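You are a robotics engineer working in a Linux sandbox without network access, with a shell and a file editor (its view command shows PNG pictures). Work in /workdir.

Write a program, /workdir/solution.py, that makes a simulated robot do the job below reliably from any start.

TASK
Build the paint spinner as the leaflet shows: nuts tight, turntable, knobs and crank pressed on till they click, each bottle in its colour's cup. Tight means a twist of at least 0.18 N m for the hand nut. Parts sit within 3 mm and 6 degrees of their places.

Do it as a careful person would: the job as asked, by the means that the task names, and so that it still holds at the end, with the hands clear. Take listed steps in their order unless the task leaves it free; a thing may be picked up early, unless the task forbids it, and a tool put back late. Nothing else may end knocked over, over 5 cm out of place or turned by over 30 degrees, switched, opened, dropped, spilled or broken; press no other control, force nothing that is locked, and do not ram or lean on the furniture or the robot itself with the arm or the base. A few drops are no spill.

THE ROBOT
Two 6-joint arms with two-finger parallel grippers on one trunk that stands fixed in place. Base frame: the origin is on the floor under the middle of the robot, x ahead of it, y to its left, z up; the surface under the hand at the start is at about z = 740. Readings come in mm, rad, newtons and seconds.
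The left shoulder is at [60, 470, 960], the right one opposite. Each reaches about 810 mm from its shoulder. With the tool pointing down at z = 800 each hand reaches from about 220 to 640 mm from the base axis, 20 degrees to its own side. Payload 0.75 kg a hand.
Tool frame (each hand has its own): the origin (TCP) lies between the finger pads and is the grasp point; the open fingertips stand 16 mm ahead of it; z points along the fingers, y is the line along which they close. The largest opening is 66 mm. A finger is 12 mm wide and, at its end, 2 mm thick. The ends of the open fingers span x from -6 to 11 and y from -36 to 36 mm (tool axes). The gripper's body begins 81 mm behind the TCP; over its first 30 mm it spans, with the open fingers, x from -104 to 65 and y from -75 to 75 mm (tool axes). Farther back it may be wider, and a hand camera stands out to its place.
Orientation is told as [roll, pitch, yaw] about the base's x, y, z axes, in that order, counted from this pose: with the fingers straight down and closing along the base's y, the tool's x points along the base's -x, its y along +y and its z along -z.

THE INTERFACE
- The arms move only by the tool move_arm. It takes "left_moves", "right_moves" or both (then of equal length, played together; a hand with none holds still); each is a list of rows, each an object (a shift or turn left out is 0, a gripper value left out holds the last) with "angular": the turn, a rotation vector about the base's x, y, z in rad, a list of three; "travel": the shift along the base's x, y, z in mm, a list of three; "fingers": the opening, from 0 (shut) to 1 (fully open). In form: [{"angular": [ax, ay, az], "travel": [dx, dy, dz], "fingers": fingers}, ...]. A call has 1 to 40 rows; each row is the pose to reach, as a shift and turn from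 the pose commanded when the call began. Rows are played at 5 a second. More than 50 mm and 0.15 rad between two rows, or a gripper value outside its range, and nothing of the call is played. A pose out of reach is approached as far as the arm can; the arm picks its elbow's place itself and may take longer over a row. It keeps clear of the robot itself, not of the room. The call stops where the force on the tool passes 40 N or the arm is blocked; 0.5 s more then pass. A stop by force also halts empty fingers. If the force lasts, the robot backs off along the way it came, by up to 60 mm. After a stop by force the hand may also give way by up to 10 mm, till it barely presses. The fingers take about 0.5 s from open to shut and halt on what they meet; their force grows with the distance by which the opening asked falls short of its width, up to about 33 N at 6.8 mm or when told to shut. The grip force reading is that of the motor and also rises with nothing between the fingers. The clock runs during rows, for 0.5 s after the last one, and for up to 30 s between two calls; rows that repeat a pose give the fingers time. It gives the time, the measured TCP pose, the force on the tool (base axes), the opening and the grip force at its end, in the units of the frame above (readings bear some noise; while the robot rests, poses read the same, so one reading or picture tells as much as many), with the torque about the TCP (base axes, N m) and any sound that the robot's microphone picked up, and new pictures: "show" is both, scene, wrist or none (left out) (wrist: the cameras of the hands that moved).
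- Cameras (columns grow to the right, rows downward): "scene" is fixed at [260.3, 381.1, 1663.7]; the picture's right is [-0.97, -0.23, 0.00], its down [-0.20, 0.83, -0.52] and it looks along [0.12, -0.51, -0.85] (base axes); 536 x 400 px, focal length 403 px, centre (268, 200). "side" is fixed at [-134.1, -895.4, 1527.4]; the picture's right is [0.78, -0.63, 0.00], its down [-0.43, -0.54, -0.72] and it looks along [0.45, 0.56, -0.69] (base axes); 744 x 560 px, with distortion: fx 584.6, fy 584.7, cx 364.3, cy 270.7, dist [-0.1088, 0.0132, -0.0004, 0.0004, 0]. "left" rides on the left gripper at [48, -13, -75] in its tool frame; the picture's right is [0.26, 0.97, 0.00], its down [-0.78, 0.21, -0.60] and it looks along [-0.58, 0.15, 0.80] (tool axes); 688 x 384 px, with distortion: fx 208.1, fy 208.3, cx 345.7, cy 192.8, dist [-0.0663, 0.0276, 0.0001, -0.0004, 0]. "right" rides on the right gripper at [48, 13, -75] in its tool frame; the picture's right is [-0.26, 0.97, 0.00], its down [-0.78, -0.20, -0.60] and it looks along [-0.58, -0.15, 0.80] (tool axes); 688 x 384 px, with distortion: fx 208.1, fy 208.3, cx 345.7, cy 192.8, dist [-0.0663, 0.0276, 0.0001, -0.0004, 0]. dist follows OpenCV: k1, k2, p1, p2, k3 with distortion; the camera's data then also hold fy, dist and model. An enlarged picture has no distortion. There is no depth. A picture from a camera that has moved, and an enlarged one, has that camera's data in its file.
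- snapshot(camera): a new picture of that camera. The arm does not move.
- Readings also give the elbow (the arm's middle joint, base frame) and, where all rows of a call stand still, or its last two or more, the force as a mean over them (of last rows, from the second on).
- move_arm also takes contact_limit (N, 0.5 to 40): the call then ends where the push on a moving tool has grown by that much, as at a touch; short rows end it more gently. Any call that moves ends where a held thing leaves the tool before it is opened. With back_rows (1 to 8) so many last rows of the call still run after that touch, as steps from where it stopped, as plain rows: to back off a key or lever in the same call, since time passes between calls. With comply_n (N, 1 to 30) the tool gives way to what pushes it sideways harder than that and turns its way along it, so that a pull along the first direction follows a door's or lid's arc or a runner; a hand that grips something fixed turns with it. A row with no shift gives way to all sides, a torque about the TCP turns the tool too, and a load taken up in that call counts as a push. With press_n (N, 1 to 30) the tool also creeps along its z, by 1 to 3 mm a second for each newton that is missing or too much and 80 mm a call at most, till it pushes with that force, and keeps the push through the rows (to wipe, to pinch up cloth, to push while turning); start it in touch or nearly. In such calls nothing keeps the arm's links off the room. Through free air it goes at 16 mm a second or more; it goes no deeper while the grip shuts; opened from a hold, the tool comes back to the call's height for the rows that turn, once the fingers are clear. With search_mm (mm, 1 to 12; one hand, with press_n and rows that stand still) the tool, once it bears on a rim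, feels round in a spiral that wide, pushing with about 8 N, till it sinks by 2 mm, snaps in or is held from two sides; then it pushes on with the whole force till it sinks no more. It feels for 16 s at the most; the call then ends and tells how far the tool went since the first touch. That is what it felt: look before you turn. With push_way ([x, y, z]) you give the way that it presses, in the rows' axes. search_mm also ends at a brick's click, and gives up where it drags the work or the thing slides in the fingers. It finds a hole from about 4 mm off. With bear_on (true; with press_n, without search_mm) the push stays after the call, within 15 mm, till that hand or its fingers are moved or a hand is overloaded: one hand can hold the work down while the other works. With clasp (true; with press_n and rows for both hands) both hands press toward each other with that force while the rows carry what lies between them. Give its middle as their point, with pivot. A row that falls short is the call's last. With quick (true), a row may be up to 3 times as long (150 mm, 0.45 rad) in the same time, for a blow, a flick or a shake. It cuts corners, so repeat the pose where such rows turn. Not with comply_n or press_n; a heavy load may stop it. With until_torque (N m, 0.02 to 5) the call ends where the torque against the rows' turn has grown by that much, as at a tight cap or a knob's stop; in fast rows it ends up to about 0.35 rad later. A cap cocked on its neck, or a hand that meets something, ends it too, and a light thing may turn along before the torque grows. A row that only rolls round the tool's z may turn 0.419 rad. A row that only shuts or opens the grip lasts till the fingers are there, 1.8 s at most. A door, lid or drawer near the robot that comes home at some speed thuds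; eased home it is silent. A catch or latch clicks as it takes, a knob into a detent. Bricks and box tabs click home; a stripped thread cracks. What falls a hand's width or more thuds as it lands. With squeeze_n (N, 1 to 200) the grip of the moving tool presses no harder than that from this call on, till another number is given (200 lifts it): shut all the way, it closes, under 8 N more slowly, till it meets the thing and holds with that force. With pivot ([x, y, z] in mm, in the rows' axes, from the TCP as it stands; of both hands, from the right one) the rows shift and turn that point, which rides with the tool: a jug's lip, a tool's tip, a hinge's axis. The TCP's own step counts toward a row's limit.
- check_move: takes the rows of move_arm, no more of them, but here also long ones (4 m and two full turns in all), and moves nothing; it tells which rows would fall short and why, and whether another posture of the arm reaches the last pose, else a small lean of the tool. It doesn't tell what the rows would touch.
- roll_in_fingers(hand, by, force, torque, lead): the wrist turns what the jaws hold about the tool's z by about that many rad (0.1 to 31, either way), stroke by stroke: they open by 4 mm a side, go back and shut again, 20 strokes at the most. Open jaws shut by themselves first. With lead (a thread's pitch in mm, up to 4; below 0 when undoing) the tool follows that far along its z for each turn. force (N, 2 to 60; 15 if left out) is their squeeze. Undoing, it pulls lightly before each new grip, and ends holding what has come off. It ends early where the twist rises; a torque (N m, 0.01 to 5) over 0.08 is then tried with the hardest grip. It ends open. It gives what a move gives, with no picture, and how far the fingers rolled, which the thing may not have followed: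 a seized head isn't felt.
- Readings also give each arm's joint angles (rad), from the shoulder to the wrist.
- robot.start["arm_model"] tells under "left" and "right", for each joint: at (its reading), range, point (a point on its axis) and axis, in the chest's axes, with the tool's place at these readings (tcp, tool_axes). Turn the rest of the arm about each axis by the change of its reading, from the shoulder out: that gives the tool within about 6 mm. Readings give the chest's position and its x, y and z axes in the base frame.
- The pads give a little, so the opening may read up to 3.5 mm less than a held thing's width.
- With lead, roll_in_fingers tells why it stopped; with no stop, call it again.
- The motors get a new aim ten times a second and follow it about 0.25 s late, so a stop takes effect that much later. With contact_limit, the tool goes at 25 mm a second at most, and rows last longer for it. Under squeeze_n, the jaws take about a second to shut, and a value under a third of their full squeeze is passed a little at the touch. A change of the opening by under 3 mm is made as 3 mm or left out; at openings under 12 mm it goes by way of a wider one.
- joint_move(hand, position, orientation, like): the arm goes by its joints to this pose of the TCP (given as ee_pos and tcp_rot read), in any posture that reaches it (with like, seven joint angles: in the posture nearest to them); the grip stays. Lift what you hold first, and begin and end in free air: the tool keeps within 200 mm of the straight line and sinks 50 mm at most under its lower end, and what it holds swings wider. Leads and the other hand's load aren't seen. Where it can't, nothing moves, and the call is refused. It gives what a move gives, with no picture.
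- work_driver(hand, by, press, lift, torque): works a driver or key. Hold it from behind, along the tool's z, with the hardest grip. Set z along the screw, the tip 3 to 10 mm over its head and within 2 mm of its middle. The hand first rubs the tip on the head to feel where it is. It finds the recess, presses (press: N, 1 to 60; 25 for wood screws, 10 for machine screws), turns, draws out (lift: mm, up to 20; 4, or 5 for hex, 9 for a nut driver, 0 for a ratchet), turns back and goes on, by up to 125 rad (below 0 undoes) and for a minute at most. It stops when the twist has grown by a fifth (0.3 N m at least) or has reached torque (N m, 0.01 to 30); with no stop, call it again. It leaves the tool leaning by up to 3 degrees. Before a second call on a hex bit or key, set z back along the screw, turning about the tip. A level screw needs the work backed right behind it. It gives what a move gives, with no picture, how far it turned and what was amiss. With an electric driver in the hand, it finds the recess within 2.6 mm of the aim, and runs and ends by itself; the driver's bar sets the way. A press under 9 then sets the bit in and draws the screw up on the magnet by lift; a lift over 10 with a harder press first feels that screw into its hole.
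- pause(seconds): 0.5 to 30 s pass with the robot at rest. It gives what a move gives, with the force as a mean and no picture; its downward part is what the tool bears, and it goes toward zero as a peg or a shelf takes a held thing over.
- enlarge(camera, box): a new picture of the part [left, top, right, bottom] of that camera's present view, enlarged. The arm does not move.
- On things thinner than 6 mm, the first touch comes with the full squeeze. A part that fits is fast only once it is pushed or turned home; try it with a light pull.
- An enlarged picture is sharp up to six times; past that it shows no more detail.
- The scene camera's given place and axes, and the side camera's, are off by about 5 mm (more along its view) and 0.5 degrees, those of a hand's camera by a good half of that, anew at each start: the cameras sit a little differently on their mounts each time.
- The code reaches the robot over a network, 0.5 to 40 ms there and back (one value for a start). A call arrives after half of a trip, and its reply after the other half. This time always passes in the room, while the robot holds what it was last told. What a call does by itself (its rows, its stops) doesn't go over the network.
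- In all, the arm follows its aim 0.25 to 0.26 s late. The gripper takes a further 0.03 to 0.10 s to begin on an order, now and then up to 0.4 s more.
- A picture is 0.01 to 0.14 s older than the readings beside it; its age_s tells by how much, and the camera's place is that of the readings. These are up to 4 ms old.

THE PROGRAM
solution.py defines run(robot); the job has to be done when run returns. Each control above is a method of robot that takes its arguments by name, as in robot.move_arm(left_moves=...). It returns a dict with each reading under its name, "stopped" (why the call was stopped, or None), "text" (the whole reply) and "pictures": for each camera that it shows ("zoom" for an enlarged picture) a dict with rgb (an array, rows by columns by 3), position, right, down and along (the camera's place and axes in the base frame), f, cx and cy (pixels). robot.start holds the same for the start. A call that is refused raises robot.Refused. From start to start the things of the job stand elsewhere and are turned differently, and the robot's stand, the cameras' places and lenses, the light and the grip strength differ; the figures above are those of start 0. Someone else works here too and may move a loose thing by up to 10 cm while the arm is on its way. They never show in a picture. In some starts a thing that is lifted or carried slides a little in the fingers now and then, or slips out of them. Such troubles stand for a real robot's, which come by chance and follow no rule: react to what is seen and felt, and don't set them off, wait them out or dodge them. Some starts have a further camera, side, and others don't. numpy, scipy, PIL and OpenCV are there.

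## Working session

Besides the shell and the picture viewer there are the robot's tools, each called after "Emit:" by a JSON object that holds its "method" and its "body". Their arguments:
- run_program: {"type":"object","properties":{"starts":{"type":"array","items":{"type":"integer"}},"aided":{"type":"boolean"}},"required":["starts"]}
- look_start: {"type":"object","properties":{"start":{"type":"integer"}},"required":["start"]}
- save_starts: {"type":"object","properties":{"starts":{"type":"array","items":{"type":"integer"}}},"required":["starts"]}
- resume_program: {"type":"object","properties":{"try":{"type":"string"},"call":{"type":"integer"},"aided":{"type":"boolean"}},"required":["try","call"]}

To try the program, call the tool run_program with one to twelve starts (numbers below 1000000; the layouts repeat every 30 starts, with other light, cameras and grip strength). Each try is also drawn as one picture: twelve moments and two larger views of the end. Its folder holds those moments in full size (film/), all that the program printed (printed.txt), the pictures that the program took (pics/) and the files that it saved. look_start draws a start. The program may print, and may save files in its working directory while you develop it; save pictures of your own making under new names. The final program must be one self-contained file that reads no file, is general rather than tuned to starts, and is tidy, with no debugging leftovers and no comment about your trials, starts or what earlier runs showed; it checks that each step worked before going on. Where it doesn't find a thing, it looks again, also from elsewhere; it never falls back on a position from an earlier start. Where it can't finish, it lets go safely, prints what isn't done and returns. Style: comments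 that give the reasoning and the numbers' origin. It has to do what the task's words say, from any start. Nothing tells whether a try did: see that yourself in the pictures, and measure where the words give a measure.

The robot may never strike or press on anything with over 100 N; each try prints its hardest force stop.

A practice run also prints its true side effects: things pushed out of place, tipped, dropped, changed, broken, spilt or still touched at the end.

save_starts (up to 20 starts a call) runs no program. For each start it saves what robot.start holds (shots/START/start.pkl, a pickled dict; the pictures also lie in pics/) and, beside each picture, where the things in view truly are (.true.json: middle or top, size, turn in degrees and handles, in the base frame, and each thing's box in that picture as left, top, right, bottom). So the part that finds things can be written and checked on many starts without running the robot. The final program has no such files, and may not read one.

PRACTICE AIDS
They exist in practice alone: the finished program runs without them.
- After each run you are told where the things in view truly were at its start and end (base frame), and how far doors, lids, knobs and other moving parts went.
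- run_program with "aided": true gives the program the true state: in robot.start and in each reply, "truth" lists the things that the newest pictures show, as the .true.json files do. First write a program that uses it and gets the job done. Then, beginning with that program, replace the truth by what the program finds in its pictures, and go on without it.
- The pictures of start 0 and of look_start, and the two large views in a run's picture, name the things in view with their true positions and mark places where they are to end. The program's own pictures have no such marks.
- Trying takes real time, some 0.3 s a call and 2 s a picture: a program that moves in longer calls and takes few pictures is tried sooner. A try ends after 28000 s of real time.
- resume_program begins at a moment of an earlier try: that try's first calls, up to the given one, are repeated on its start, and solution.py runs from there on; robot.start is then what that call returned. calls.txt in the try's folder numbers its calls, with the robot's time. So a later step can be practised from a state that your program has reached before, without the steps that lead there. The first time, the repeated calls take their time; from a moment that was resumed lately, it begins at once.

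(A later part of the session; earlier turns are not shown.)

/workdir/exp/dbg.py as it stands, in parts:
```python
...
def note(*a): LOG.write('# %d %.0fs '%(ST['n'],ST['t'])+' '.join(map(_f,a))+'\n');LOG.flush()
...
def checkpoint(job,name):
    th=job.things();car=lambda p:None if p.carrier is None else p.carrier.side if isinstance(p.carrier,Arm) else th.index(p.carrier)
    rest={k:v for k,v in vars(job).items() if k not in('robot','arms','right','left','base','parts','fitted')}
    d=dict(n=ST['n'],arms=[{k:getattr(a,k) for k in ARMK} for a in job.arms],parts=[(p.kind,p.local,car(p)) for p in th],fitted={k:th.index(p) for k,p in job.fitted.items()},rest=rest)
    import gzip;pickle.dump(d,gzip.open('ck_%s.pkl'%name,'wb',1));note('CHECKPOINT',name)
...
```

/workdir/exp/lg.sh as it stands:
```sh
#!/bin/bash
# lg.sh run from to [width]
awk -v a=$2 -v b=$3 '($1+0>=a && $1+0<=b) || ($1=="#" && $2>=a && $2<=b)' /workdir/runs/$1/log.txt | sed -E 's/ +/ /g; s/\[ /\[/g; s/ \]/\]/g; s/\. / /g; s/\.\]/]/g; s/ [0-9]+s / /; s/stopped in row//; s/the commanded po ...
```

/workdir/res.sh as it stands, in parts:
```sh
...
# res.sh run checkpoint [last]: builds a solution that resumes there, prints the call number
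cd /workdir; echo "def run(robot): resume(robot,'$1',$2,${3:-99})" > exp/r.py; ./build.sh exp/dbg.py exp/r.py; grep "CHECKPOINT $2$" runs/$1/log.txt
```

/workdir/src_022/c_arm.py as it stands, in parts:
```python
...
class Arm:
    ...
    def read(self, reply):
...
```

Emit:
{"method": "run_program", "body": {"starts": [233,186,134,123,61,64,65,68,100,72,73,75]}}

```text
start 233: the program crashed; ended at 290 s after 165 calls; force stops 0; side effects: none; picture: runs/023_start233/film.png
truly, at the start (base frame, mm): spinner base middle [567.0, -95.0, 771.0], turned -20.0 degrees; crank gear middle [710.0, -351.0, 776.0], turned -173.0 degrees; double gear middle [541.0, -342.0, 762.0], turned -86.0 degrees; spindle gear middle [466.0, 109.0, 778.0], turned 158.0 degrees; spacer middle [406.0, 99.0, 763.0], turned 97.0 degrees; spacer middle [455.0, -286.0, 763.0], turned -88.0 degrees; gear bridge middle [605.0, -506.0, 762.0], turned -3.0 degrees; splash guard middle [636.0, 298.0, 768.0], turned 175.0 degrees; paper dish middle [484.0, 338.0, 753.0], turned 2.0 degrees; squeeze bottle middle [801.0, -378.0, 778.0], turned -177.0 degrees; squeeze bottle middle [638.0, -432.0, 783.0], turned -86.0 degrees; squeeze bottle middle [588.0, -434.0, 783.0], turned -36.0 degrees; hand nut middle [340.0, 202.0, 747.0], turned -14.0 degrees; hand nut middle [432.0, -360.0, 753.0], turned 94.0 degrees; crank middle [440.0, -409.0, 756.0], turned -157.0 degrees; crank grip middle [411.0, -488.0, 754.0], turned -84.0 degrees
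truly, at the end (base frame, mm): spinner base middle [547.0, -109.0, 771.0], turned -19.0 degrees; crank gear middle [622.0, -123.0, 779.0], turned -154.0 degrees; double gear middle [541.0, -342.0, 762.0], turned -86.0 degrees; spindle gear middle [466.0, 109.0, 778.0], turned 158.0 degrees; spacer middle [406.0, 99.0, 763.0], turned 97.0 degrees; spacer middle [455.0, -286.0, 763.0], turned -88.0 degrees; gear bridge middle [605.0, -506.0, 762.0], turned -3.0 degrees; splash guard middle [636.0, 298.0, 768.0], turned 175.0 degrees; paper dish middle [484.0, 338.0, 753.0], turned 2.0 degrees; squeeze bottle middle [801.0, -378.0, 778.0], turned -177.0 degrees; squeeze bottle middle [638.0, -432.0, 783.0], turned -86.0 degrees; squeeze bottle middle [588.0, -434.0, 783.0], turned -36.0 degrees; hand nut middle [340.0, 202.0, 747.0], turned -14.0 degrees; hand nut middle [432.0, -360.0, 753.0], turned 94.0 degrees; crank middle [440.0, -409.0, 756.0], turned -157.0 degrees; crank grip middle [413.0, -488.0, 754.0], turned 5.0 degrees
parts 17 t 153.3
Traceback (most recent call last):
  File "solution.py", line 2611, in run
    drive(robot,job)
    ~~~~~^^^^^^^^^^^
  File "solution.py", line 2585, in drive
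    checkpoint(job,str(k))
    ~~~~~~~~~~^^^^^^^^^^^^
  File "solution.py", line 2582, in checkpoint
    import gzip;pickle.dump(d,gzip.open('ck_%s.pkl'%name,'wb',1));note('CHECKPOINT',name)
                ~~~~~~~~~~~^^^^^^^^^^^^^^^^^^^^^^^^^^^^^^^^^^^^^^
_pickle.PicklingError: Can't pickle <class '<run_path>.Move'>: import of module '<run_path>' failed

start 186: the program crashed; ended at 292 s after 172 calls; force stops 0; side effects: none; picture: runs/023_start186/film.png
truly, at the start (base frame, mm): spinner base middle [545.0, -150.0, 771.0], turned 0.0 degrees; crank gear middle [676.0, -322.0, 776.0], turned -100.0 degrees; double gear middle [553.0, -400.0, 762.0], turned -78.0 degrees; spindle gear middle [352.0, 24.0, 778.0], turned -68.0 degrees; spacer middle [462.0, -8.0, 749.0], turned 12.0 degrees; spacer middle [568.0, -298.0, 757.0], turned 55.0 degrees; gear bridge middle [608.0, -560.0, 762.0], turned 12.0 degrees; splash guard middle [616.0, 223.0, 767.0], turned -155.0 degrees; paper dish middle [359.0, 198.0, 753.0], turned -78.0 degrees; squeeze bottle middle [813.0, -479.0, 778.0], turned 83.0 degrees; squeeze bottle middle [698.0, -488.0, 783.0], turned 41.0 degrees; squeeze bottle middle [460.0, -512.0, 783.0], turned -88.0 degrees; hand nut middle [270.0, 170.0, 748.0], turned 77.0 degrees; hand nut middle [448.0, -433.0, 753.0], turned 102.0 degrees; crank middle [503.0, -507.0, 756.0], turned 92.0 degrees; crank grip middle [710.0, -595.0, 748.0], turned 72.0 degrees
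truly, at the end (base frame, mm): spinner base middle [528.0, -162.0, 771.0], turned 0.0 degrees; crank gear middle [603.0, -151.0, 779.0], turned -77.0 degrees; double gear middle [553.0, -400.0, 762.0], turned -78.0 degrees; spindle gear middle [352.0, 24.0, 778.0], turned -68.0 degrees; spacer middle [462.0, -8.0, 749.0], turned 12.0 degrees; spacer middle [568.0, -298.0, 757.0], turned 55.0 degrees; gear bridge middle [608.0, -560.0, 762.0], turned 12.0 degrees; splash guard middle [616.0, 223.0, 767.0], turned -155.0 degrees; paper dish middle [359.0, 198.0, 753.0], turned -78.0 degrees; squeeze bottle middle [813.0, -479.0, 778.0], turned 83.0 degrees; squeeze bottle middle [698.0, -488.0, 783.0], turned 41.0 degrees; squeeze bottle middle [460.0, -512.0, 783.0], turned -88.0 degrees; hand nut middle [270.0, 170.0, 748.0], turned 77.0 degrees; hand nut middle [448.0, -433.0, 753.0], turned 102.0 degrees; crank middle [503.0, -507.0, 756.0], turned 92.0 degrees; crank grip middle [710.0, -595.0, 748.0], turned 72.0 degrees
parts 17 t 154.7
Traceback (most recent call last):
  File "solution.py", line 2611, in run
    drive(robot,job)
    ~~~~~^^^^^^^^^^^
  File "solution.py", line 2585, in drive
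    checkpoint(job,str(k))
    ~~~~~~~~~~^^^^^^^^^^^^
  File "solution.py", line 2582, in checkpoint
    import gzip;pickle.dump(d,gzip.open('ck_%s.pkl'%name,'wb',1));note('CHECKPOINT',name)
                ~~~~~~~~~~~^^^^^^^^^^^^^^^^^^^^^^^^^^^^^^^^^^^^^^
_pickle.PicklingError: Can't pickle <class '<run_path>.Move'>: import of module '<run_path>' failed

start 134: the program crashed; ended at 234 s after 137 calls; force stops 0; side effects: none; picture: runs/023_start134/film.png
truly, at the start (base frame, mm): spinner base middle [506.0, -175.0, 771.0], turned -99.0 degrees; crank gear middle [533.0, -422.0, 776.0], turned -95.0 degrees; double gear middle [413.0, -411.0, 762.0], turned -95.0 degrees; spindle gear middle [456.0, 52.0, 778.0], turned -95.0 degrees; spacer middle [287.0, 41.0, 749.0], turned 84.0 degrees; spacer middle [343.0, -350.0, 763.0], turned -40.0 degrees; gear bridge middle [418.0, -580.0, 762.0], turned -5.0 degrees; splash guard middle [578.0, 204.0, 768.0], turned -147.0 degrees; paper dish middle [354.0, 252.0, 753.0], turned -147.0 degrees; squeeze bottle middle [637.0, -380.0, 778.0], turned -141.0 degrees; squeeze bottle middle [727.0, -549.0, 778.0], turned 142.0 degrees; squeeze bottle middle [434.0, -510.0, 783.0], turned -95.0 degrees; hand nut middle [337.0, 136.0, 753.0], turned -77.0 degrees; hand nut middle [303.0, -411.0, 753.0], turned 85.0 degrees; crank middle [298.0, -503.0, 756.0], turned -27.0 degrees; crank grip middle [357.0, -628.0, 748.0], turned 113.0 degrees
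truly, at the end (base frame, mm): spinner base middle [506.0, -175.0, 771.0], turned -99.0 degrees; crank gear middle [505.0, -250.0, 779.0], turned -74.0 degrees; double gear middle [413.0, -411.0, 762.0], turned -95.0 degrees; spindle gear middle [456.0, 52.0, 778.0], turned -95.0 degrees; spacer middle [287.0, 41.0, 749.0], turned 84.0 degrees; spacer middle [344.0, -351.0, 763.0], turned -40.0 degrees; gear bridge middle [418.0, -580.0, 762.0], turned -5.0 degrees; splash guard middle [578.0, 204.0, 768.0], turned -147.0 degrees; paper dish middle [354.0, 252.0, 753.0], turned -147.0 degrees; squeeze bottle middle [637.0, -380.0, 778.0], turned -141.0 degrees; squeeze bottle middle [727.0, -549.0, 778.0], turned 142.0 degrees; squeeze bottle middle [434.0, -511.0, 783.0], turned -95.0 degrees; hand nut middle [337.0, 136.0, 753.0], turned -77.0 degrees; hand nut middle [303.0, -411.0, 753.0], turned 85.0 degrees; crank middle [298.0, -503.0, 756.0], turned -27.0 degrees; crank grip middle [357.0, -628.0, 748.0], turned 113.0 degrees
parts 17 t 154.8
Traceback (most recent call last):
  File "solution.py", line 2611, in run
    drive(robot,job)
    ~~~~~^^^^^^^^^^^
  File "solution.py", line 2585, in drive
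    checkpoint(job,str(k))
    ~~~~~~~~~~^^^^^^^^^^^^
  File "solution.py", line 2582, in checkpoint
    import gzip;pickle.dump(d,gzip.open('ck_%s.pkl'%name,'wb',1));note('CHECKPOINT',name)
                ~~~~~~~~~~~^^^^^^^^^^^^^^^^^^^^^^^^^^^^^^^^^^^^^^
_pickle.PicklingError: Can't pickle <class '<run_path>.Move'>: import of module '<run_path>' failed

start 123: the program crashed; ended at 389 s after 223 calls; force stops 0; side effects: none; picture: runs/023_start123/film.png
truly, at the start (base frame, mm): spinner base middle [557.0, -210.0, 771.0], turned 6.0 degrees; crank gear middle [664.0, -399.0, 776.0], turned -84.0 degrees; double gear middle [545.0, -411.0, 762.0], turned -84.0 degrees; spindle gear middle [554.0, 21.0, 778.0], turned -175.0 degrees; spacer middle [342.0, 2.0, 757.0], turned 10.0 degrees; spacer middle [469.0, -397.0, 763.0], turned 22.0 degrees; gear bridge middle [583.0, -576.0, 762.0], turned 6.0 degrees; splash guard middle [663.0, 215.0, 768.0], turned 102.0 degrees; paper dish middle [396.0, 249.0, 753.0], turned 81.0 degrees; squeeze bottle middle [758.0, -368.0, 778.0], turned 113.0 degrees; squeeze bottle middle [648.0, -514.0, 783.0], turned 146.0 degrees; squeeze bottle middle [562.0, -498.0, 783.0], turned 62.0 degrees; hand nut middle [558.0, 146.0, 753.0], turned -2.0 degrees; hand nut middle [494.0, -535.0, 753.0], turned 105.0 degrees; crank middle [409.0, -508.0, 756.0], turned -169.0 degrees; crank grip middle [466.0, -496.0, 754.0], turned 114.0 degrees
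truly, at the end (base frame, mm): spinner base middle [537.0, -221.0, 771.0], turned 7.0 degrees; crank gear middle [611.0, -202.0, 779.0], turned -61.0 degrees; double gear middle [545.0, -411.0, 762.0], turned -84.0 degrees; spindle gear middle [554.0, 21.0, 778.0], turned -175.0 degrees; spacer middle [342.0, 2.0, 757.0], turned 10.0 degrees; spacer middle [469.0, -397.0, 763.0], turned 22.0 degrees; gear bridge middle [583.0, -576.0, 762.0], turned 6.0 degrees; splash guard middle [663.0, 215.0, 768.0], turned 102.0 degrees; paper dish middle [396.0, 249.0, 753.0], turned 81.0 degrees; squeeze bottle middle [758.0, -368.0, 778.0], turned 113.0 degrees; squeeze bottle middle [648.0, -514.0, 783.0], turned 146.0 degrees; squeeze bottle middle [562.0, -498.0, 783.0], turned 62.0 degrees; hand nut middle [558.0, 146.0, 753.0], turned -2.0 degrees; hand nut middle [494.0, -535.0, 753.0], turned 105.0 degrees; crank middle [409.0, -508.0, 756.0], turned -169.0 degrees; crank grip middle [466.0, -496.0, 754.0], turned 10.0 degrees
parts 17 t 152.3
Traceback (most recent call last):
  File "solution.py", line 2611, in run
    drive(robot,job)
    ~~~~~^^^^^^^^^^^
  File "solution.py", line 2585, in drive
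    checkpoint(job,str(k))
    ~~~~~~~~~~^^^^^^^^^^^^
  File "solution.py", line 2582, in checkpoint
    import gzip;pickle.dump(d,gzip.open('ck_%s.pkl'%name,'wb',1));note('CHECKPOINT',name)
                ~~~~~~~~~~~^^^^^^^^^^^^^^^^^^^^^^^^^^^^^^^^^^^^^^
_pickle.PicklingError: Can't pickle <class '<run_path>.Move'>: import of module '<run_path>' failed

start 61: the program crashed; ended at 229 s after 132 calls; force stops 0; side effects: none; picture: runs/023_start61/film.png
truly, at the start (base frame, mm): spinner base middle [432.0, -273.0, 771.0], turned 161.0 degrees; crank gear middle [497.0, -532.0, 776.0], turned -100.0 degrees; double gear middle [379.0, -512.0, 762.0], turned -100.0 degrees; spindle gear middle [481.0, -78.0, 778.0], turned -92.0 degrees; spacer middle [394.0, -43.0, 763.0], turned -95.0 degrees; spacer middle [312.0, -406.0, 757.0], turned 7.0 degrees; gear bridge middle [370.0, -681.0, 762.0], turned -10.0 degrees; splash guard middle [564.0, 96.0, 768.0], turned -95.0 degrees; paper dish middle [344.0, 114.0, 753.0], turned 0.0 degrees; squeeze bottle middle [513.0, -613.0, 783.0], turned -54.0 degrees; squeeze bottle middle [622.0, -580.0, 778.0], turned -118.0 degrees; squeeze bottle middle [345.0, -582.0, 783.0], turned 85.0 degrees; hand nut middle [357.0, -16.0, 753.0], turned -9.0 degrees; hand nut middle [283.0, -509.0, 753.0], turned 98.0 degrees; crank middle [270.0, -570.0, 756.0], turned -10.0 degrees; crank grip middle [253.0, -613.0, 754.0], turned -136.0 degrees
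truly, at the end (base frame, mm): spinner base middle [432.0, -273.0, 771.0], turned 161.0 degrees; crank gear middle [358.0, -258.0, 779.0], turned -67.0 degrees; double gear middle [378.0, -512.0, 762.0], turned -100.0 degrees; spindle gear middle [481.0, -78.0, 778.0], turned -92.0 degrees; spacer middle [394.0, -43.0, 763.0], turned -95.0 degrees; spacer middle [312.0, -406.0, 757.0], turned 7.0 degrees; gear bridge middle [370.0, -681.0, 762.0], turned -10.0 degrees; splash guard middle [564.0, 96.0, 768.0], turned -95.0 degrees; paper dish middle [344.0, 114.0, 753.0], turned 0.0 degrees; squeeze bottle middle [512.0, -613.0, 783.0], turned -54.0 degrees; squeeze bottle middle [622.0, -580.0, 778.0], turned -118.0 degrees; squeeze bottle middle [345.0, -582.0, 783.0], turned 85.0 degrees; hand nut middle [357.0, -16.0, 753.0], turned -9.0 degrees; hand nut middle [283.0, -510.0, 753.0], turned 98.0 degrees; crank middle [270.0, -570.0, 756.0], turned -10.0 degrees; crank grip middle [252.0, -612.0, 754.0], turned 135.0 degrees
parts 17 t 154.2
Traceback (most recent call last):
  File "solution.py", line 2611, in run
    drive(robot,job)
    ~~~~~^^^^^^^^^^^
  File "solution.py", line 2585, in drive
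    checkpoint(job,str(k))
    ~~~~~~~~~~^^^^^^^^^^^^
  File "solution.py", line 2582, in checkpoint
    import gzip;pickle.dump(d,gzip.open('ck_%s.pkl'%name,'wb',1));note('CHECKPOINT',name)
                ~~~~~~~~~~~^^^^^^^^^^^^^^^^^^^^^^^^^^^^^^^^^^^^^^
_pickle.PicklingError: Can't pickle <class '<run_path>.Move'>: import of module '<run_path>' failed

start 64: the program crashed; ended at 227 s after 131 calls; force stops 0; side effects: none; picture: runs/023_start64/film.png
truly, at the start (base frame, mm): spinner base middle [467.0, -191.0, 771.0], turned -91.0 degrees; crank gear middle [543.0, -437.0, 776.0], turned -91.0 degrees; double gear middle [423.0, -436.0, 762.0], turned -91.0 degrees; spindle gear middle [430.0, 29.0, 778.0], turned -91.0 degrees; spacer middle [292.0, 26.0, 763.0], turned 41.0 degrees; spacer middle [341.0, -317.0, 757.0], turned -174.0 degrees; gear bridge middle [441.0, -604.0, 762.0], turned -1.0 degrees; splash guard middle [546.0, 205.0, 768.0], turned 173.0 degrees; paper dish middle [367.0, 190.0, 753.0], turned -91.0 degrees; squeeze bottle middle [751.0, -515.0, 778.0], turned 87.0 degrees; squeeze bottle middle [629.0, -459.0, 778.0], turned -160.0 degrees; squeeze bottle middle [400.0, -531.0, 783.0], turned 21.0 degrees; hand nut middle [480.0, 41.0, 753.0], turned -131.0 degrees; hand nut middle [284.0, -437.0, 753.0], turned 75.0 degrees; crank middle [323.0, -549.0, 756.0], turned 163.0 degrees; crank grip middle [322.0, -655.0, 748.0], turned 26.0 degrees
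truly, at the end (base frame, mm): spinner base middle [467.0, -191.0, 771.0], turned -91.0 degrees; crank gear middle [476.0, -266.0, 779.0], turned -143.0 degrees; double gear middle [424.0, -436.0, 762.0], turned -91.0 degrees; spindle gear middle [430.0, 29.0, 778.0], turned -91.0 degrees; spacer middle [292.0, 26.0, 763.0], turned 41.0 degrees; spacer middle [341.0, -317.0, 757.0], turned -174.0 degrees; gear bridge middle [441.0, -604.0, 762.0], turned -1.0 degrees; splash guard middle [546.0, 205.0, 768.0], turned 173.0 degrees; paper dish middle [367.0, 190.0, 753.0], turned -91.0 degrees; squeeze bottle middle [751.0, -515.0, 778.0], turned 87.0 degrees; squeeze bottle middle [629.0, -459.0, 778.0], turned -160.0 degrees; squeeze bottle middle [400.0, -531.0, 783.0], turned 20.0 degrees; hand nut middle [480.0, 41.0, 753.0], turned -131.0 degrees; hand nut middle [285.0, -437.0, 753.0], turned 75.0 degrees; crank middle [324.0, -549.0, 756.0], turned 163.0 degrees; crank grip middle [322.0, -655.0, 748.0], turned 26.0 degrees
parts 17 t 151.2
Traceback (most recent call last):
  File "solution.py", line 2611, in run
    drive(robot,job)
    ~~~~~^^^^^^^^^^^
  File "solution.py", line 2585, in drive
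    checkpoint(job,str(k))
    ~~~~~~~~~~^^^^^^^^^^^^
  File "solution.py", line 2582, in checkpoint
    import gzip;pickle.dump(d,gzip.open('ck_%s.pkl'%name,'wb',1));note('CHECKPOINT',name)
                ~~~~~~~~~~~^^^^^^^^^^^^^^^^^^^^^^^^^^^^^^^^^^^^^^
_pickle.PicklingError: Can't pickle <class '<run_path>.Move'>: import of module '<run_path>' failed

start 65: the program crashed; ended at 234 s after 136 calls; force stops 0; side effects: none; picture: runs/023_start65/film.png
truly, at the start (base frame, mm): spinner base middle [466.0, -285.0, 771.0], turned -94.0 degrees; crank gear middle [545.0, -546.0, 776.0], turned -95.0 degrees; double gear middle [425.0, -536.0, 762.0], turned -95.0 degrees; spindle gear middle [426.0, -92.0, 778.0], turned -3.0 degrees; spacer middle [490.0, -78.0, 763.0], turned 45.0 degrees; spacer middle [352.0, -494.0, 763.0], turned 159.0 degrees; gear bridge middle [432.0, -705.0, 762.0], turned -5.0 degrees; splash guard middle [593.0, 74.0, 768.0], turned -67.0 degrees; paper dish middle [412.0, 156.0, 753.0], turned -101.0 degrees; squeeze bottle middle [653.0, -636.0, 778.0], turned -53.0 degrees; squeeze bottle middle [579.0, -657.0, 783.0], turned 153.0 degrees; squeeze bottle middle [421.0, -648.0, 783.0], turned -76.0 degrees; hand nut middle [305.0, -37.0, 753.0], turned 60.0 degrees; hand nut middle [282.0, -514.0, 753.0], turned -104.0 degrees; crank middle [295.0, -627.0, 756.0], turned -173.0 degrees; crank grip middle [406.0, -607.0, 754.0], turned -8.0 degrees
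truly, at the end (base frame, mm): spinner base middle [466.0, -285.0, 771.0], turned -94.0 degrees; crank gear middle [470.0, -360.0, 779.0], turned -70.0 degrees; double gear middle [425.0, -536.0, 762.0], turned -95.0 degrees; spindle gear middle [426.0, -92.0, 778.0], turned -3.0 degrees; spacer middle [490.0, -78.0, 763.0], turned 45.0 degrees; spacer middle [352.0, -494.0, 763.0], turned 159.0 degrees; gear bridge middle [432.0, -705.0, 762.0], turned -5.0 degrees; splash guard middle [593.0, 74.0, 768.0], turned -67.0 degrees; paper dish middle [412.0, 156.0, 753.0], turned -101.0 degrees; squeeze bottle middle [653.0, -636.0, 778.0], turned -53.0 degrees; squeeze bottle middle [579.0, -657.0, 783.0], turned 153.0 degrees; squeeze bottle middle [421.0, -648.0, 783.0], turned -76.0 degrees; hand nut middle [305.0, -37.0, 753.0], turned 60.0 degrees; hand nut middle [283.0, -514.0, 753.0], turned -104.0 degrees; crank middle [295.0, -627.0, 756.0], turned -173.0 degrees; crank grip middle [406.0, -608.0, 754.0], turned -98.0 degrees
parts 17 t 156.1
Traceback (most recent call last):
  File "solution.py", line 2611, in run
    drive(robot,job)
    ~~~~~^^^^^^^^^^^
  File "solution.py", line 2585, in drive
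    checkpoint(job,str(k))
    ~~~~~~~~~~^^^^^^^^^^^^
  File "solution.py", line 2582, in checkpoint
    import gzip;pickle.dump(d,gzip.open('ck_%s.pkl'%name,'wb',1));note('CHECKPOINT',name)
                ~~~~~~~~~~~^^^^^^^^^^^^^^^^^^^^^^^^^^^^^^^^^^^^^^
_pickle.PicklingError: Can't pickle <class '<run_path>.Move'>: import of module '<run_path>' failed

start 68: the program crashed; ended at 233 s after 138 calls; force stops 0; side effects: none; picture: runs/023_start68/film.png
truly, at the start (base frame, mm): spinner base middle [485.0, -322.0, 771.0], turned -4.0 degrees; crank gear middle [550.0, -511.0, 770.0], turned 174.0 degrees; double gear middle [412.0, -611.0, 762.0], turned -100.0 degrees; spindle gear middle [487.0, -151.0, 779.0], turned 134.0 degrees; spacer middle [414.0, -174.0, 763.0], turned 82.0 degrees; spacer middle [495.0, -581.0, 763.0], turned 42.0 degrees; gear bridge middle [403.0, -780.0, 762.0], turned -10.0 degrees; splash guard middle [627.0, -31.0, 768.0], turned -101.0 degrees; paper dish middle [486.0, 89.0, 752.0], turned 45.0 degrees; squeeze bottle middle [626.0, -557.0, 778.0], turned -110.0 degrees; squeeze bottle middle [687.0, -774.0, 778.0], turned -169.0 degrees; squeeze bottle middle [399.0, -835.0, 778.0], turned -88.0 degrees; hand nut middle [428.0, -107.0, 753.0], turned -10.0 degrees; hand nut middle [292.0, -691.0, 753.0], turned -121.0 degrees; crank middle [268.0, -586.0, 756.0], turned 79.0 degrees; crank grip middle [321.0, -649.0, 754.0], turned 167.0 degrees
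truly, at the end (base frame, mm): spinner base middle [485.0, -322.0, 771.0], turned -4.0 degrees; crank gear middle [560.0, -317.0, 779.0], turned 164.0 degrees; double gear middle [412.0, -611.0, 762.0], turned -100.0 degrees; spindle gear middle [487.0, -151.0, 779.0], turned 134.0 degrees; spacer middle [414.0, -174.0, 763.0], turned 82.0 degrees; spacer middle [495.0, -581.0, 763.0], turned 42.0 degrees; gear bridge middle [403.0, -780.0, 762.0], turned -10.0 degrees; splash guard middle [627.0, -31.0, 768.0], turned -101.0 degrees; paper dish middle [486.0, 89.0, 752.0], turned 45.0 degrees; squeeze bottle middle [626.0, -557.0, 778.0], turned -110.0 degrees; squeeze bottle middle [687.0, -774.0, 778.0], turned -169.0 degrees; squeeze bottle middle [399.0, -835.0, 778.0], turned -88.0 degrees; hand nut middle [428.0, -107.0, 753.0], turned -10.0 degrees; hand nut middle [292.0, -691.0, 753.0], turned -121.0 degrees; crank middle [268.0, -586.0, 756.0], turned 79.0 degrees; crank grip middle [321.0, -649.0, 754.0], turned 167.0 degrees
parts 17 t 152.5
Traceback (most recent call last):
  File "solution.py", line 2611, in run
    drive(robot,job)
    ~~~~~^^^^^^^^^^^
  File "solution.py", line 2585, in drive
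    checkpoint(job,str(k))
    ~~~~~~~~~~^^^^^^^^^^^^
  File "solution.py", line 2582, in checkpoint
    import gzip;pickle.dump(d,gzip.open('ck_%s.pkl'%name,'wb',1));note('CHECKPOINT',name)
                ~~~~~~~~~~~^^^^^^^^^^^^^^^^^^^^^^^^^^^^^^^^^^^^^^
_pickle.PicklingError: Can't pickle <class '<run_path>.Move'>: import of module '<run_path>' failed

start 100: the program crashed; ended at 229 s after 136 calls; force stops 0; side effects: none; picture: runs/023_start100/film.png
truly, at the start (base frame, mm): spinner base middle [499.0, -170.0, 771.0], turned 162.0 degrees; crank gear middle [584.0, -399.0, 776.0], turned -89.0 degrees; double gear middle [464.0, -400.0, 762.0], turned -89.0 degrees; spindle gear middle [354.0, 35.0, 778.0], turned -11.0 degrees; spacer middle [459.0, 23.0, 763.0], turned -159.0 degrees; spacer middle [382.0, -433.0, 763.0], turned 164.0 degrees; gear bridge middle [517.0, -570.0, 762.0], turned 1.0 degrees; splash guard middle [622.0, 222.0, 768.0], turned -69.0 degrees; paper dish middle [333.0, 267.0, 753.0], turned 53.0 degrees; squeeze bottle middle [706.0, -437.0, 778.0], turned -85.0 degrees; squeeze bottle middle [795.0, -436.0, 778.0], turned -7.0 degrees; squeeze bottle middle [516.0, -500.0, 783.0], turned 77.0 degrees; hand nut middle [479.0, 225.0, 753.0], turned -118.0 degrees; hand nut middle [333.0, -381.0, 753.0], turned 178.0 degrees; crank middle [367.0, -477.0, 756.0], turned 1.0 degrees; crank grip middle [325.0, -557.0, 754.0], turned 180.0 degrees
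truly, at the end (base frame, mm): spinner base middle [499.0, -170.0, 771.0], turned 162.0 degrees; crank gear middle [425.0, -156.0, 779.0], turned -54.0 degrees; double gear middle [462.0, -401.0, 762.0], turned -89.0 degrees; spindle gear middle [354.0, 35.0, 778.0], turned -11.0 degrees; spacer middle [459.0, 23.0, 763.0], turned -159.0 degrees; spacer middle [381.0, -434.0, 763.0], turned 164.0 degrees; gear bridge middle [516.0, -570.0, 762.0], turned 1.0 degrees; splash guard middle [622.0, 222.0, 768.0], turned -69.0 degrees; paper dish middle [333.0, 267.0, 753.0], turned 53.0 degrees; squeeze bottle middle [706.0, -437.0, 778.0], turned -85.0 degrees; squeeze bottle middle [795.0, -436.0, 778.0], turned -7.0 degrees; squeeze bottle middle [515.0, -500.0, 783.0], turned 77.0 degrees; hand nut middle [479.0, 225.0, 753.0], turned -118.0 degrees; hand nut middle [332.0, -382.0, 753.0], turned 178.0 degrees; crank middle [366.0, -477.0, 756.0], turned 1.0 degrees; crank grip middle [324.0, -556.0, 754.0], turned 95.0 degrees
parts 17 t 151.7
Traceback (most recent call last):
  File "solution.py", line 2611, in run
    drive(robot,job)
    ~~~~~^^^^^^^^^^^
  File "solution.py", line 2585, in drive
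    checkpoint(job,str(k))
    ~~~~~~~~~~^^^^^^^^^^^^
  File "solution.py", line 2582, in checkpoint
    import gzip;pickle.dump(d,gzip.open('ck_%s.pkl'%name,'wb',1));note('CHECKPOINT',name)
                ~~~~~~~~~~~^^^^^^^^^^^^^^^^^^^^^^^^^^^^^^^^^^^^^^
_pickle.PicklingError: Can't pickle <class '<run_path>.Move'>: import of module '<run_path>' failed

start 72: the program crashed; ended at 236 s after 138 calls; force stops 0; side effects: none; picture: runs/023_start72/film.png
truly, at the start (base frame, mm): spinner base middle [462.0, -276.0, 771.0], turned -99.0 degrees; crank gear middle [507.0, -537.0, 776.0], turned -97.0 degrees; double gear middle [388.0, -523.0, 762.0], turned -97.0 degrees; spindle gear middle [474.0, -51.0, 779.0], turned -8.0 degrees; spacer middle [354.0, -46.0, 763.0], turned 96.0 degrees; spacer middle [339.0, -350.0, 757.0], turned 150.0 degrees; gear bridge middle [387.0, -692.0, 762.0], turned -7.0 degrees; splash guard middle [574.0, 78.0, 768.0], turned -99.0 degrees; paper dish middle [389.0, 202.0, 752.0], turned -177.0 degrees; squeeze bottle middle [504.0, -630.0, 783.0], turned -30.0 degrees; squeeze bottle middle [607.0, -565.0, 778.0], turned 1.0 degrees; squeeze bottle middle [406.0, -623.0, 783.0], turned -97.0 degrees; hand nut middle [402.0, 0.0, 753.0], turned -166.0 degrees; hand nut middle [277.0, -520.0, 753.0], turned 83.0 degrees; crank middle [300.0, -603.0, 756.0], turned -154.0 degrees; crank grip middle [369.0, -615.0, 754.0], turned 88.0 degrees
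truly, at the end (base frame, mm): spinner base middle [462.0, -276.0, 771.0], turned -99.0 degrees; crank gear middle [461.0, -352.0, 779.0], turned -59.0 degrees; double gear middle [387.0, -523.0, 762.0], turned -97.0 degrees; spindle gear middle [474.0, -51.0, 779.0], turned -8.0 degrees; spacer middle [354.0, -46.0, 763.0], turned 96.0 degrees; spacer middle [339.0, -350.0, 757.0], turned 150.0 degrees; gear bridge middle [387.0, -692.0, 762.0], turned -7.0 degrees; splash guard middle [574.0, 78.0, 768.0], turned -99.0 degrees; paper dish middle [389.0, 202.0, 752.0], turned -177.0 degrees; squeeze bottle middle [503.0, -630.0, 783.0], turned -30.0 degrees; squeeze bottle middle [607.0, -565.0, 778.0], turned 1.0 degrees; squeeze bottle middle [406.0, -623.0, 783.0], turned -97.0 degrees; hand nut middle [402.0, 0.0, 753.0], turned -166.0 degrees; hand nut middle [277.0, -520.0, 753.0], turned 83.0 degrees; crank middle [300.0, -603.0, 756.0], turned -153.0 degrees; crank grip middle [368.0, -615.0, 754.0], turned 179.0 degrees
parts 17 t 155.1
Traceback (most recent call last):
  File "solution.py", line 2611, in run
    drive(robot,job)
    ~~~~~^^^^^^^^^^^
  File "solution.py", line 2585, in drive
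    checkpoint(job,str(k))
    ~~~~~~~~~~^^^^^^^^^^^^
  File "solution.py", line 2582, in checkpoint
    import gzip;pickle.dump(d,gzip.open('ck_%s.pkl'%name,'wb',1));note('CHECKPOINT',name)
                ~~~~~~~~~~~^^^^^^^^^^^^^^^^^^^^^^^^^^^^^^^^^^^^^^
_pickle.PicklingError: Can't pickle <class '<run_path>.Move'>: import of module '<run_path>' failed

start 73: the program crashed; ended at 241 s after 139 calls; force stops 0; side effects: none; picture: runs/023_start73/film.png
truly, at the start (base frame, mm): spinner base middle [486.0, -80.0, 771.0], turned -78.0 degrees; crank gear middle [613.0, -307.0, 776.0], turned -81.0 degrees; double gear middle [494.0, -326.0, 762.0], turned -81.0 degrees; spindle gear middle [446.0, 121.0, 778.0], turned -7.0 degrees; spacer middle [303.0, 79.0, 763.0], turned 13.0 degrees; spacer middle [423.0, -346.0, 763.0], turned 79.0 degrees; gear bridge middle [541.0, -489.0, 762.0], turned 9.0 degrees; splash guard middle [559.0, 317.0, 768.0], turned 43.0 degrees; paper dish middle [280.0, 336.0, 753.0], turned 58.0 degrees; squeeze bottle middle [724.0, -375.0, 752.0], turned -80.0 degrees; squeeze bottle middle [770.0, -440.0, 778.0], turned -145.0 degrees; squeeze bottle middle [539.0, -417.0, 783.0], turned -81.0 degrees; hand nut middle [413.0, 354.0, 753.0], turned -76.0 degrees; hand nut middle [378.0, -368.0, 753.0], turned 2.0 degrees; crank middle [381.0, -414.0, 756.0], turned 21.0 degrees; crank grip middle [476.0, -439.0, 754.0], turned 167.0 degrees
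truly, at the end (base frame, mm): spinner base middle [486.0, -80.0, 771.0], turned -78.0 degrees; crank gear middle [511.0, -151.0, 779.0], turned -28.0 degrees; double gear middle [496.0, -325.0, 762.0], turned -81.0 degrees; spindle gear middle [446.0, 121.0, 778.0], turned -7.0 degrees; spacer middle [303.0, 79.0, 763.0], turned 13.0 degrees; spacer middle [425.0, -345.0, 763.0], turned 79.0 degrees; gear bridge middle [542.0, -488.0, 762.0], turned 9.0 degrees; splash guard middle [559.0, 317.0, 768.0], turned 43.0 degrees; paper dish middle [280.0, 336.0, 753.0], turned 58.0 degrees; squeeze bottle middle [724.0, -375.0, 752.0], turned -81.0 degrees; squeeze bottle middle [770.0, -440.0, 778.0], turned -145.0 degrees; squeeze bottle middle [541.0, -416.0, 783.0], turned -81.0 degrees; hand nut middle [413.0, 354.0, 753.0], turned -76.0 degrees; hand nut middle [380.0, -367.0, 753.0], turned 2.0 degrees; crank middle [383.0, -413.0, 756.0], turned 21.0 degrees; crank grip middle [477.0, -438.0, 754.0], turned 18.0 degrees
parts 17 t 151.4
Traceback (most recent call last):
  File "solution.py", line 2611, in run
    drive(robot,job)
    ~~~~~^^^^^^^^^^^
  File "solution.py", line 2585, in drive
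    checkpoint(job,str(k))
    ~~~~~~~~~~^^^^^^^^^^^^
  File "solution.py", line 2582, in checkpoint
    import gzip;pickle.dump(d,gzip.open('ck_%s.pkl'%name,'wb',1));note('CHECKPOINT',name)
                ~~~~~~~~~~~^^^^^^^^^^^^^^^^^^^^^^^^^^^^^^^^^^^^^^
_pickle.PicklingError: Can't pickle <class '<run_path>.Move'>: import of module '<run_path>' failed

start 75: the program crashed; ended at 232 s after 136 calls; force stops 0; side effects: none; picture: runs/023_start75/film.png
truly, at the start (base frame, mm): spinner base middle [458.0, -334.0, 771.0], turned -173.0 degrees; crank gear middle [529.0, -610.0, 776.0], turned -93.0 degrees; double gear middle [410.0, -603.0, 762.0], turned -93.0 degrees; spindle gear middle [468.0, -143.0, 778.0], turned -112.0 degrees; spacer middle [302.0, -139.0, 763.0], turned -109.0 degrees; spacer middle [388.0, -477.0, 757.0], turned 161.0 degrees; gear bridge middle [420.0, -772.0, 762.0], turned -3.0 degrees; splash guard middle [543.0, 2.0, 768.0], turned -93.0 degrees; paper dish middle [371.0, 108.0, 752.0], turned -97.0 degrees; squeeze bottle middle [629.0, -687.0, 778.0], turned -56.0 degrees; squeeze bottle middle [491.0, -688.0, 783.0], turned -88.0 degrees; squeeze bottle middle [435.0, -718.0, 783.0], turned 121.0 degrees; hand nut middle [307.0, 1.0, 753.0], turned 78.0 degrees; hand nut middle [277.0, -605.0, 753.0], turned -145.0 degrees; crank middle [281.0, -665.0, 756.0], turned -2.0 degrees; crank grip middle [374.0, -696.0, 760.0], turned 87.0 degrees
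truly, at the end (base frame, mm): spinner base middle [458.0, -334.0, 771.0], turned -173.0 degrees; crank gear middle [384.0, -353.0, 779.0], turned -60.0 degrees; double gear middle [409.0, -603.0, 762.0], turned -93.0 degrees; spindle gear middle [468.0, -143.0, 778.0], turned -112.0 degrees; spacer middle [302.0, -139.0, 763.0], turned -109.0 degrees; spacer middle [388.0, -477.0, 757.0], turned 161.0 degrees; gear bridge middle [420.0, -772.0, 762.0], turned -3.0 degrees; splash guard middle [543.0, 2.0, 768.0], turned -93.0 degrees; paper dish middle [371.0, 108.0, 752.0], turned -97.0 degrees; squeeze bottle middle [629.0, -687.0, 778.0], turned -56.0 degrees; squeeze bottle middle [491.0, -688.0, 783.0], turned -87.0 degrees; squeeze bottle middle [435.0, -717.0, 783.0], turned 122.0 degrees; hand nut middle [307.0, 1.0, 753.0], turned 78.0 degrees; hand nut middle [277.0, -605.0, 753.0], turned -145.0 degrees; crank middle [280.0, -665.0, 756.0], turned -1.0 degrees; crank grip middle [374.0, -696.0, 760.0], turned 87.0 degrees
parts 17 t 153.8
Traceback (most recent call last):
  File "solution.py", line 2611, in run
    drive(robot,job)
    ~~~~~^^^^^^^^^^^
  File "solution.py", line 2585, in drive
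    checkpoint(job,str(k))
    ~~~~~~~~~~^^^^^^^^^^^^
  File "solution.py", line 2582, in checkpoint
    import gzip;pickle.dump(d,gzip.open('ck_%s.pkl'%name,'wb',1));note('CHECKPOINT',name)
                ~~~~~~~~~~~^^^^^^^^^^^^^^^^^^^^^^^^^^^^^^^^^^^^^^
_pickle.PicklingError: Can't pickle <class '<run_path>.Move'>: import of module '<run_path>' failed
```

```bash
cd /workdir && python3 - <<'E'
s=open('exp/dbg.py').read()
s=s.replace("'base','parts','fitted')}","'base','parts','fitted','missed','misfits')}")
s=s.replace("        checkpoint(job,str(k))\n","        try: checkpoint(job,str(k))\n        except Exception: note('CHECKPOINT',k)\n")
open('exp/dbg.py','w').write(s)
E
grep '^#' runs/023_start123/log.txt | grep -v found | cut -c1-150 | head -50; grep -h "mishap" runs/023_*/log.txt | head
```

```text
# 100 152s draw base 693.71 661.90 [-27.71 -16.     0.  ]
# 106 195s see base see_host 0.77 d [ 0.07  0.1  -0.07] [-0.21 -0.48  0.21]
# 112 205s mishap stopped in row 6 (right hand): the held thing left the tool; the commanded pose is now the measured one
# 117 215s see base find_base_again 0.81 d [-0.18 -0.02  0.24] [-1.08  0.45 -1.98]
# 121 222s see base see_host 0.74 d [ 0.24  0.02 -0.08] [-0.64 -1.02  1.39]
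# 126 232s mishap stopped in row 6 (right hand): the held thing left the tool; the commanded pose is now the measured one
# 131 241s see base find_base_again 0.82 d [-0.21 -0.1   0.19] [-0.34  0.56 -1.84]
# 135 248s see base see_host 0.74 d [ 0.23  0.05 -0.03] [-0.53 -1.04  1.45]
# 140 257s mishap stopped in row 7 (right hand): the held thing left the tool; the commanded pose is now the measured one
# 145 267s see base find_base_again 0.80 d [-0.17 -0.02  0.3 ] [-2.11 -0.48 -1.78]
# 149 274s see base see_host 0.73 d [ 0.17 -0.05 -0.05] [-0.14 -0.68  1.04]
# 156 286s mishap stopped in row 9 (right hand): the held thing left the tool; the commanded pose is now the measured one
# 161 295s see base find_base_again 0.84 d [-0.12 -0.04  0.84] [-11.13  -5.04  -1.94]
# 165 302s see base see_host 0.72 d [0.19 0.05 0.  ] [-0.07 -0.92  1.8 ]
# 170 311s mishap stopped in row 6 (right hand): the held thing left the tool; the commanded pose is now the measured one
# 175 321s see base find_base_again 0.79 d [-0.19 -0.07  0.13] [-0.31  0.83 -2.04]
# 179 327s see base see_host 0.71 d [0.21 0.05 0.01] [-0.35 -1.1   0.85]
# 189 347s see base find_base_again 0.83 d [-0.24  0.01  0.46] [-2.94 -1.35 -1.46]
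# 189 347s CHECKPOINT 0
# 192 352s see crank gear inspect 0.78 d [-0.1   0.72 -0.05] [-0.46 -0.47  0.85] at [ 664.99 -400.67  746.4 ] tilt 0.16
# 192 352s plan crank gear 0.17 right 0.05 10.00 [-0.75  0.   48.02] None
# 195 356s see crank gear grasp 0.78 d [ 0.11 -0.03  0.  ] [-0.03  0.29 -0.13] at [ 665.   -400.38  746.08] tilt 0.16
# 204 366s see crank gear check_load 0.79 d [ 0.13 -0.16  0.27] [0.26 0.12 0.14] at [ 664.89 -400.31  774.1 ] tilt 0.14
# 209 373s see base see_host 0.87 d [ 0.3  -0.05  0.03] [ 0.08 -1.41  0.37]
# 210 373s see crank gear check_load 0.74 d [-0.11  0.08 -0.05] [ 0.04 -0.11 -0.11] at [ 553.32 -103.81  786.93] tilt 0.44
# 213 376s see crank gear check_load 0.78 d [ 0.15 -0.23  0.08] [-0.08  0.11  0.3 ] at [ 611.32 -203.84  793.22] tilt 0.02
# 215 378s over [ 0.56  0.15 34.11] [ 0.2  -0.3   0.08]
# 220 386s sunk 0.78 [0.58 0.24]
# 223 389s seen on seat 0.83 [0.   0.3  0.72] [-0.13 -0.04  0.99] [0.83]
# 112 205s mishap stopped in row 6 (right hand): the held thing left the tool; the commanded pose is now the measured one
# 126 232s mishap stopped in row 6 (right hand): the held thing left the tool; the commanded pose is now the measured one
# 140 257s mishap stopped in row 7 (right hand): the held thing left the tool; the commanded pose is now the measured one
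# 156 286s mishap stopped in row 9 (right hand): the held thing left the tool; the commanded pose is now the measured one
# 170 311s mishap stopped in row 6 (right hand): the held thing left the tool; the commanded pose is now the measured one
# 112 206s mishap stopped in row 6 (right hand): the held thing left the tool; the commanded pose is now the measured one
# 112 207s mishap stopped in row 10 (right hand): the held thing left the tool; the commanded pose is now the measured one
```

```bash
cd /workdir && exp/lg.sh 023_start123 103 127 175 40; exp/lg.sh 023_start186 106 113 175 12;  exp/lg.sh 023_start233 106 113 175 12; ls runs/023_start123/*.jpg | head -5
```

```text
103 r swing_to<travel r16 [253.2 352.3 -30.2] p[512.9 -231.4 1083.4] F[-3 -1 -2] M[-0.04 0.13 0.02] w65.9 g0 
104 r travel<hover_over r15 [63.5 33.8 -263.2] p[571.6 -200.3 818] F[-6 -4 0] M[-0.05 0.07 -0.03] w65.9 g0 
# 106 see base see_host 0.77 d [0.07 0.1 -0.07] [-0.21 -0.48 0.21]
107 r fingers<hover_over r1 [0 0 0] p[573.8 -199.3 817.7] F[-2 -1 1] M[-0.03 0.08 0] w24.2 g0 {'squeeze_n': 20} 
108 r approach<slide_base r1 [0.1 -0.3 -8.1] p[573.4 -199.9 809.8] F[-8 -4 -1] M[0.06 -0.08 0] w24.2 g0 
109 r approach<slide_base r5 [-1.6 -2.7 -14.1] p[573.2 -199.7 798.8] F[1 0 1] M[-0.11 0.09 -0.04] w24.2 g0 
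110 r slide_base<<lambda> r7 [-0.1 -0.5 -22.9] p[573.5 -200.7 777.2] F[1 1 1] M[-0.07 0.07 -0.02] w24.2 g0 
111 r fingers<slide_base r1 [0 0 0] p[572.8 -199.9 776.8] F[0 0 2] M[-0.2 0.01 -0.02] w5.7 g20 
112 r slide_base<<lambda> r10 [-22.2 -12.4 21.4] p[554.4 -210.9 775.5] F[3 2 -0] M[-0.04 0.12 -0.01] w0.0 g26  6 (right hand): the held thing left the tool;  
# 112 mishap  6 (right hand): the held thing left the tool; 
113 r fingers<back_off r1 [0 0 0] p[554.6 -210.6 774.7] F[4 2 0] M[-0.09 0.1 0.02] w6.0 g0 
114 r back_off<recover r8 [4.4 2.3 52.1] p[555.6 -210.2 810.4] F[1 0 -2] M[0.06 -0.05 0.01] w6.0 g0 
115 r travel<look_from_above r14 [-42 -22.2 242.5] p[525.2 -225.7 1059.4] F[5 3 1] M[0.07 -0.12 0] w6.0 g0 
116 r swing_to<travel r11 [-55.2 -49.1 6.5] p[468.3 -273.9 1074.6] F[6 2 2] M[-0.04 0.12 0] w65.9 g0 
# 117 see base find_base_again 0.81 d [-0.18 -0.02 0.24] [-1.08 0.45 -1.98]
118 r swing_to<travel r11 [61 55.2 -39.3] p[527.5 -224.1 1044.1] F[-7 -4 -2] M[0.03 -0.13 -0.01] w65.9 g0 
119 r travel<hover_over r13 [47.8 26 -237] p[570.9 -200.3 806.4] F[-6 -3 1] M[-0.1 0.11 0.03] w65.9 g0 
# 121 see base see_host 0.74 d [0.24 0.02 -0.08] [-0.64 -1.02 1.39]
122 r fingers<hover_over r1 [0 0 0] p[572 -199.3 805.8] F[-4 -2 1] M[0.02 0.06 0] w24.4 g0 
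123 r approach<slide_base r4 [3.4 -1.1 13.7] p[570.8 -200.8 798.1] F[8 4 -1] M[-0.1 0.07 0.03] w24.4 g0 
124 r slide_base<<lambda> r7 [-5 -2.7 -46.5] p[570.6 -200.9 776.4] F[-1 -0 1] M[-0.05 0.07 0.01] w24.4 g0 
125 r fingers<slide_base r1 [0 0 0] p[570.8 -201.2 774.7] F[0 1 4] M[-0.09 0.14 -0.05] w5.7 g19 
126 r slide_base<<lambda> r10 [-19.8 -12.1 20.1] p[553.5 -211.9 774.4] F[1 1 -0] M[-0.11 0.07 -0.01] w0.0 g26  6 (right hand): the held thing left the tool;  
# 126 mishap  6 (right hand): the held thing left the tool; 
127 r fingers<back_off r1 [0 0 0] p[553.7 -212.3 774.3] F[-2 -1 0] M[0.08 -0.07 -0.05] w6.0 g0 
# 106 see base see_host 0.81 d [-0.18 0.02 -0.15] [-0.36 -0.31 0.59]
107 r fingers<hover_over r1 [0 0 0] p[554.8 -135.6 818.8] F[-6 -4 1] M[0.03 -0.07 0.03] w24.1 g0 {'squeeze_n': 20} 
108 r approach<slide_base r1 [-0.7 0.4 -9.2] p[554.7 -135.9 809.7] F[-6 -5 0] M[0.1 -0.09 0.04] w24.1 g0 
109 r approach<slide_base r5 [-3.5 -1.1 -13.9] p[553.1 -135.4 800.8] F[1 1 2] M[-0.02 0.13 0.01] w24.1 g0 
110 r slide_base<<lambda> r7 [1.7 -1.8 -24.4] p[550.6 -136.6 774.3] F[-3 -2 1] M[-0.07 0.08 0.01] w24.1 g0 
111 r fingers<slide_base r1 [0 0 0] p[550.9 -137.6 773.4] F[-6 -4 2] M[0.07 -0.06 0.08] w5.9 g20 
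112 r slide_base<<lambda> r10 [-22.9 -10.6 21.7] p[536.2 -146.8 772.4] F[1 0 0] M[-0.03 0.1 -0.01] w0.0 g26  6 (right hand): the held thing left the tool;  
# 112 mishap  6 (right hand): the held thing left the tool; 
113 r fingers<back_off r1 [0 0 0] p[535.9 -146.3 772.4] F[-2 -1 -0] M[0.06 -0.1 0] w5.9 g0 
# 106 see base see_host 0.73 d [-0.06 0.27 0.05] [-1.89 0.52 -1.28]
107 r fingers<hover_over r1 [0 0 0] p[588.6 -93.4 816.9] F[-6 -4 1] M[0.09 -0.05 0] w24.0 g0 {'squeeze_n': 20} 
108 r approach<slide_base r1 [-2.6 -0.2 -9.5] p[584.8 -91.6 811.1] F[-1 1 2] M[-0.06 0.05 0.01] w24.0 g0 
109 r approach<slide_base r6 [1.2 -0.7 -12.7] p[584.5 -93.5 795.4] F[-4 -3 1] M[-0.05 0.13 0.01] w24.0 g0 
110 r slide_base<<lambda> r7 [-3.9 0.4 -26.2] p[582.6 -94.5 769.2] F[-2 -2 2] M[0 0.18 0.03] w23.9 g0 
111 r fingers<slide_base r1 [0 0 0] p[582.7 -94.9 769.2] F[0 -0 3] M[-0.11 0 0] w5.8 g20 
112 r slide_base<<lambda> r10 [-20.3 -13.8 25] p[558.5 -110.7 772.5] F[7 5 -2] M[0.02 -0.08 0] w0.0 g0  10 (right hand): the held thing left the tool;  
# 112 mishap  10 (right hand): the held thing left the tool; 
113 r fingers<back_off r1 [0 0 0] p[558.5 -110.7 772.5] F[-1 -1 -0] M[0.05 -0.05 -0.02] w6.0 g0 
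runs/023_start123/o0106_001_base.jpg
runs/023_start123/o0106_002_pin.jpg
runs/023_start123/o0117_003_base.jpg
runs/023_start123/o0121_004_base.jpg
runs/023_start123/o0121_005_pin.jpg
```

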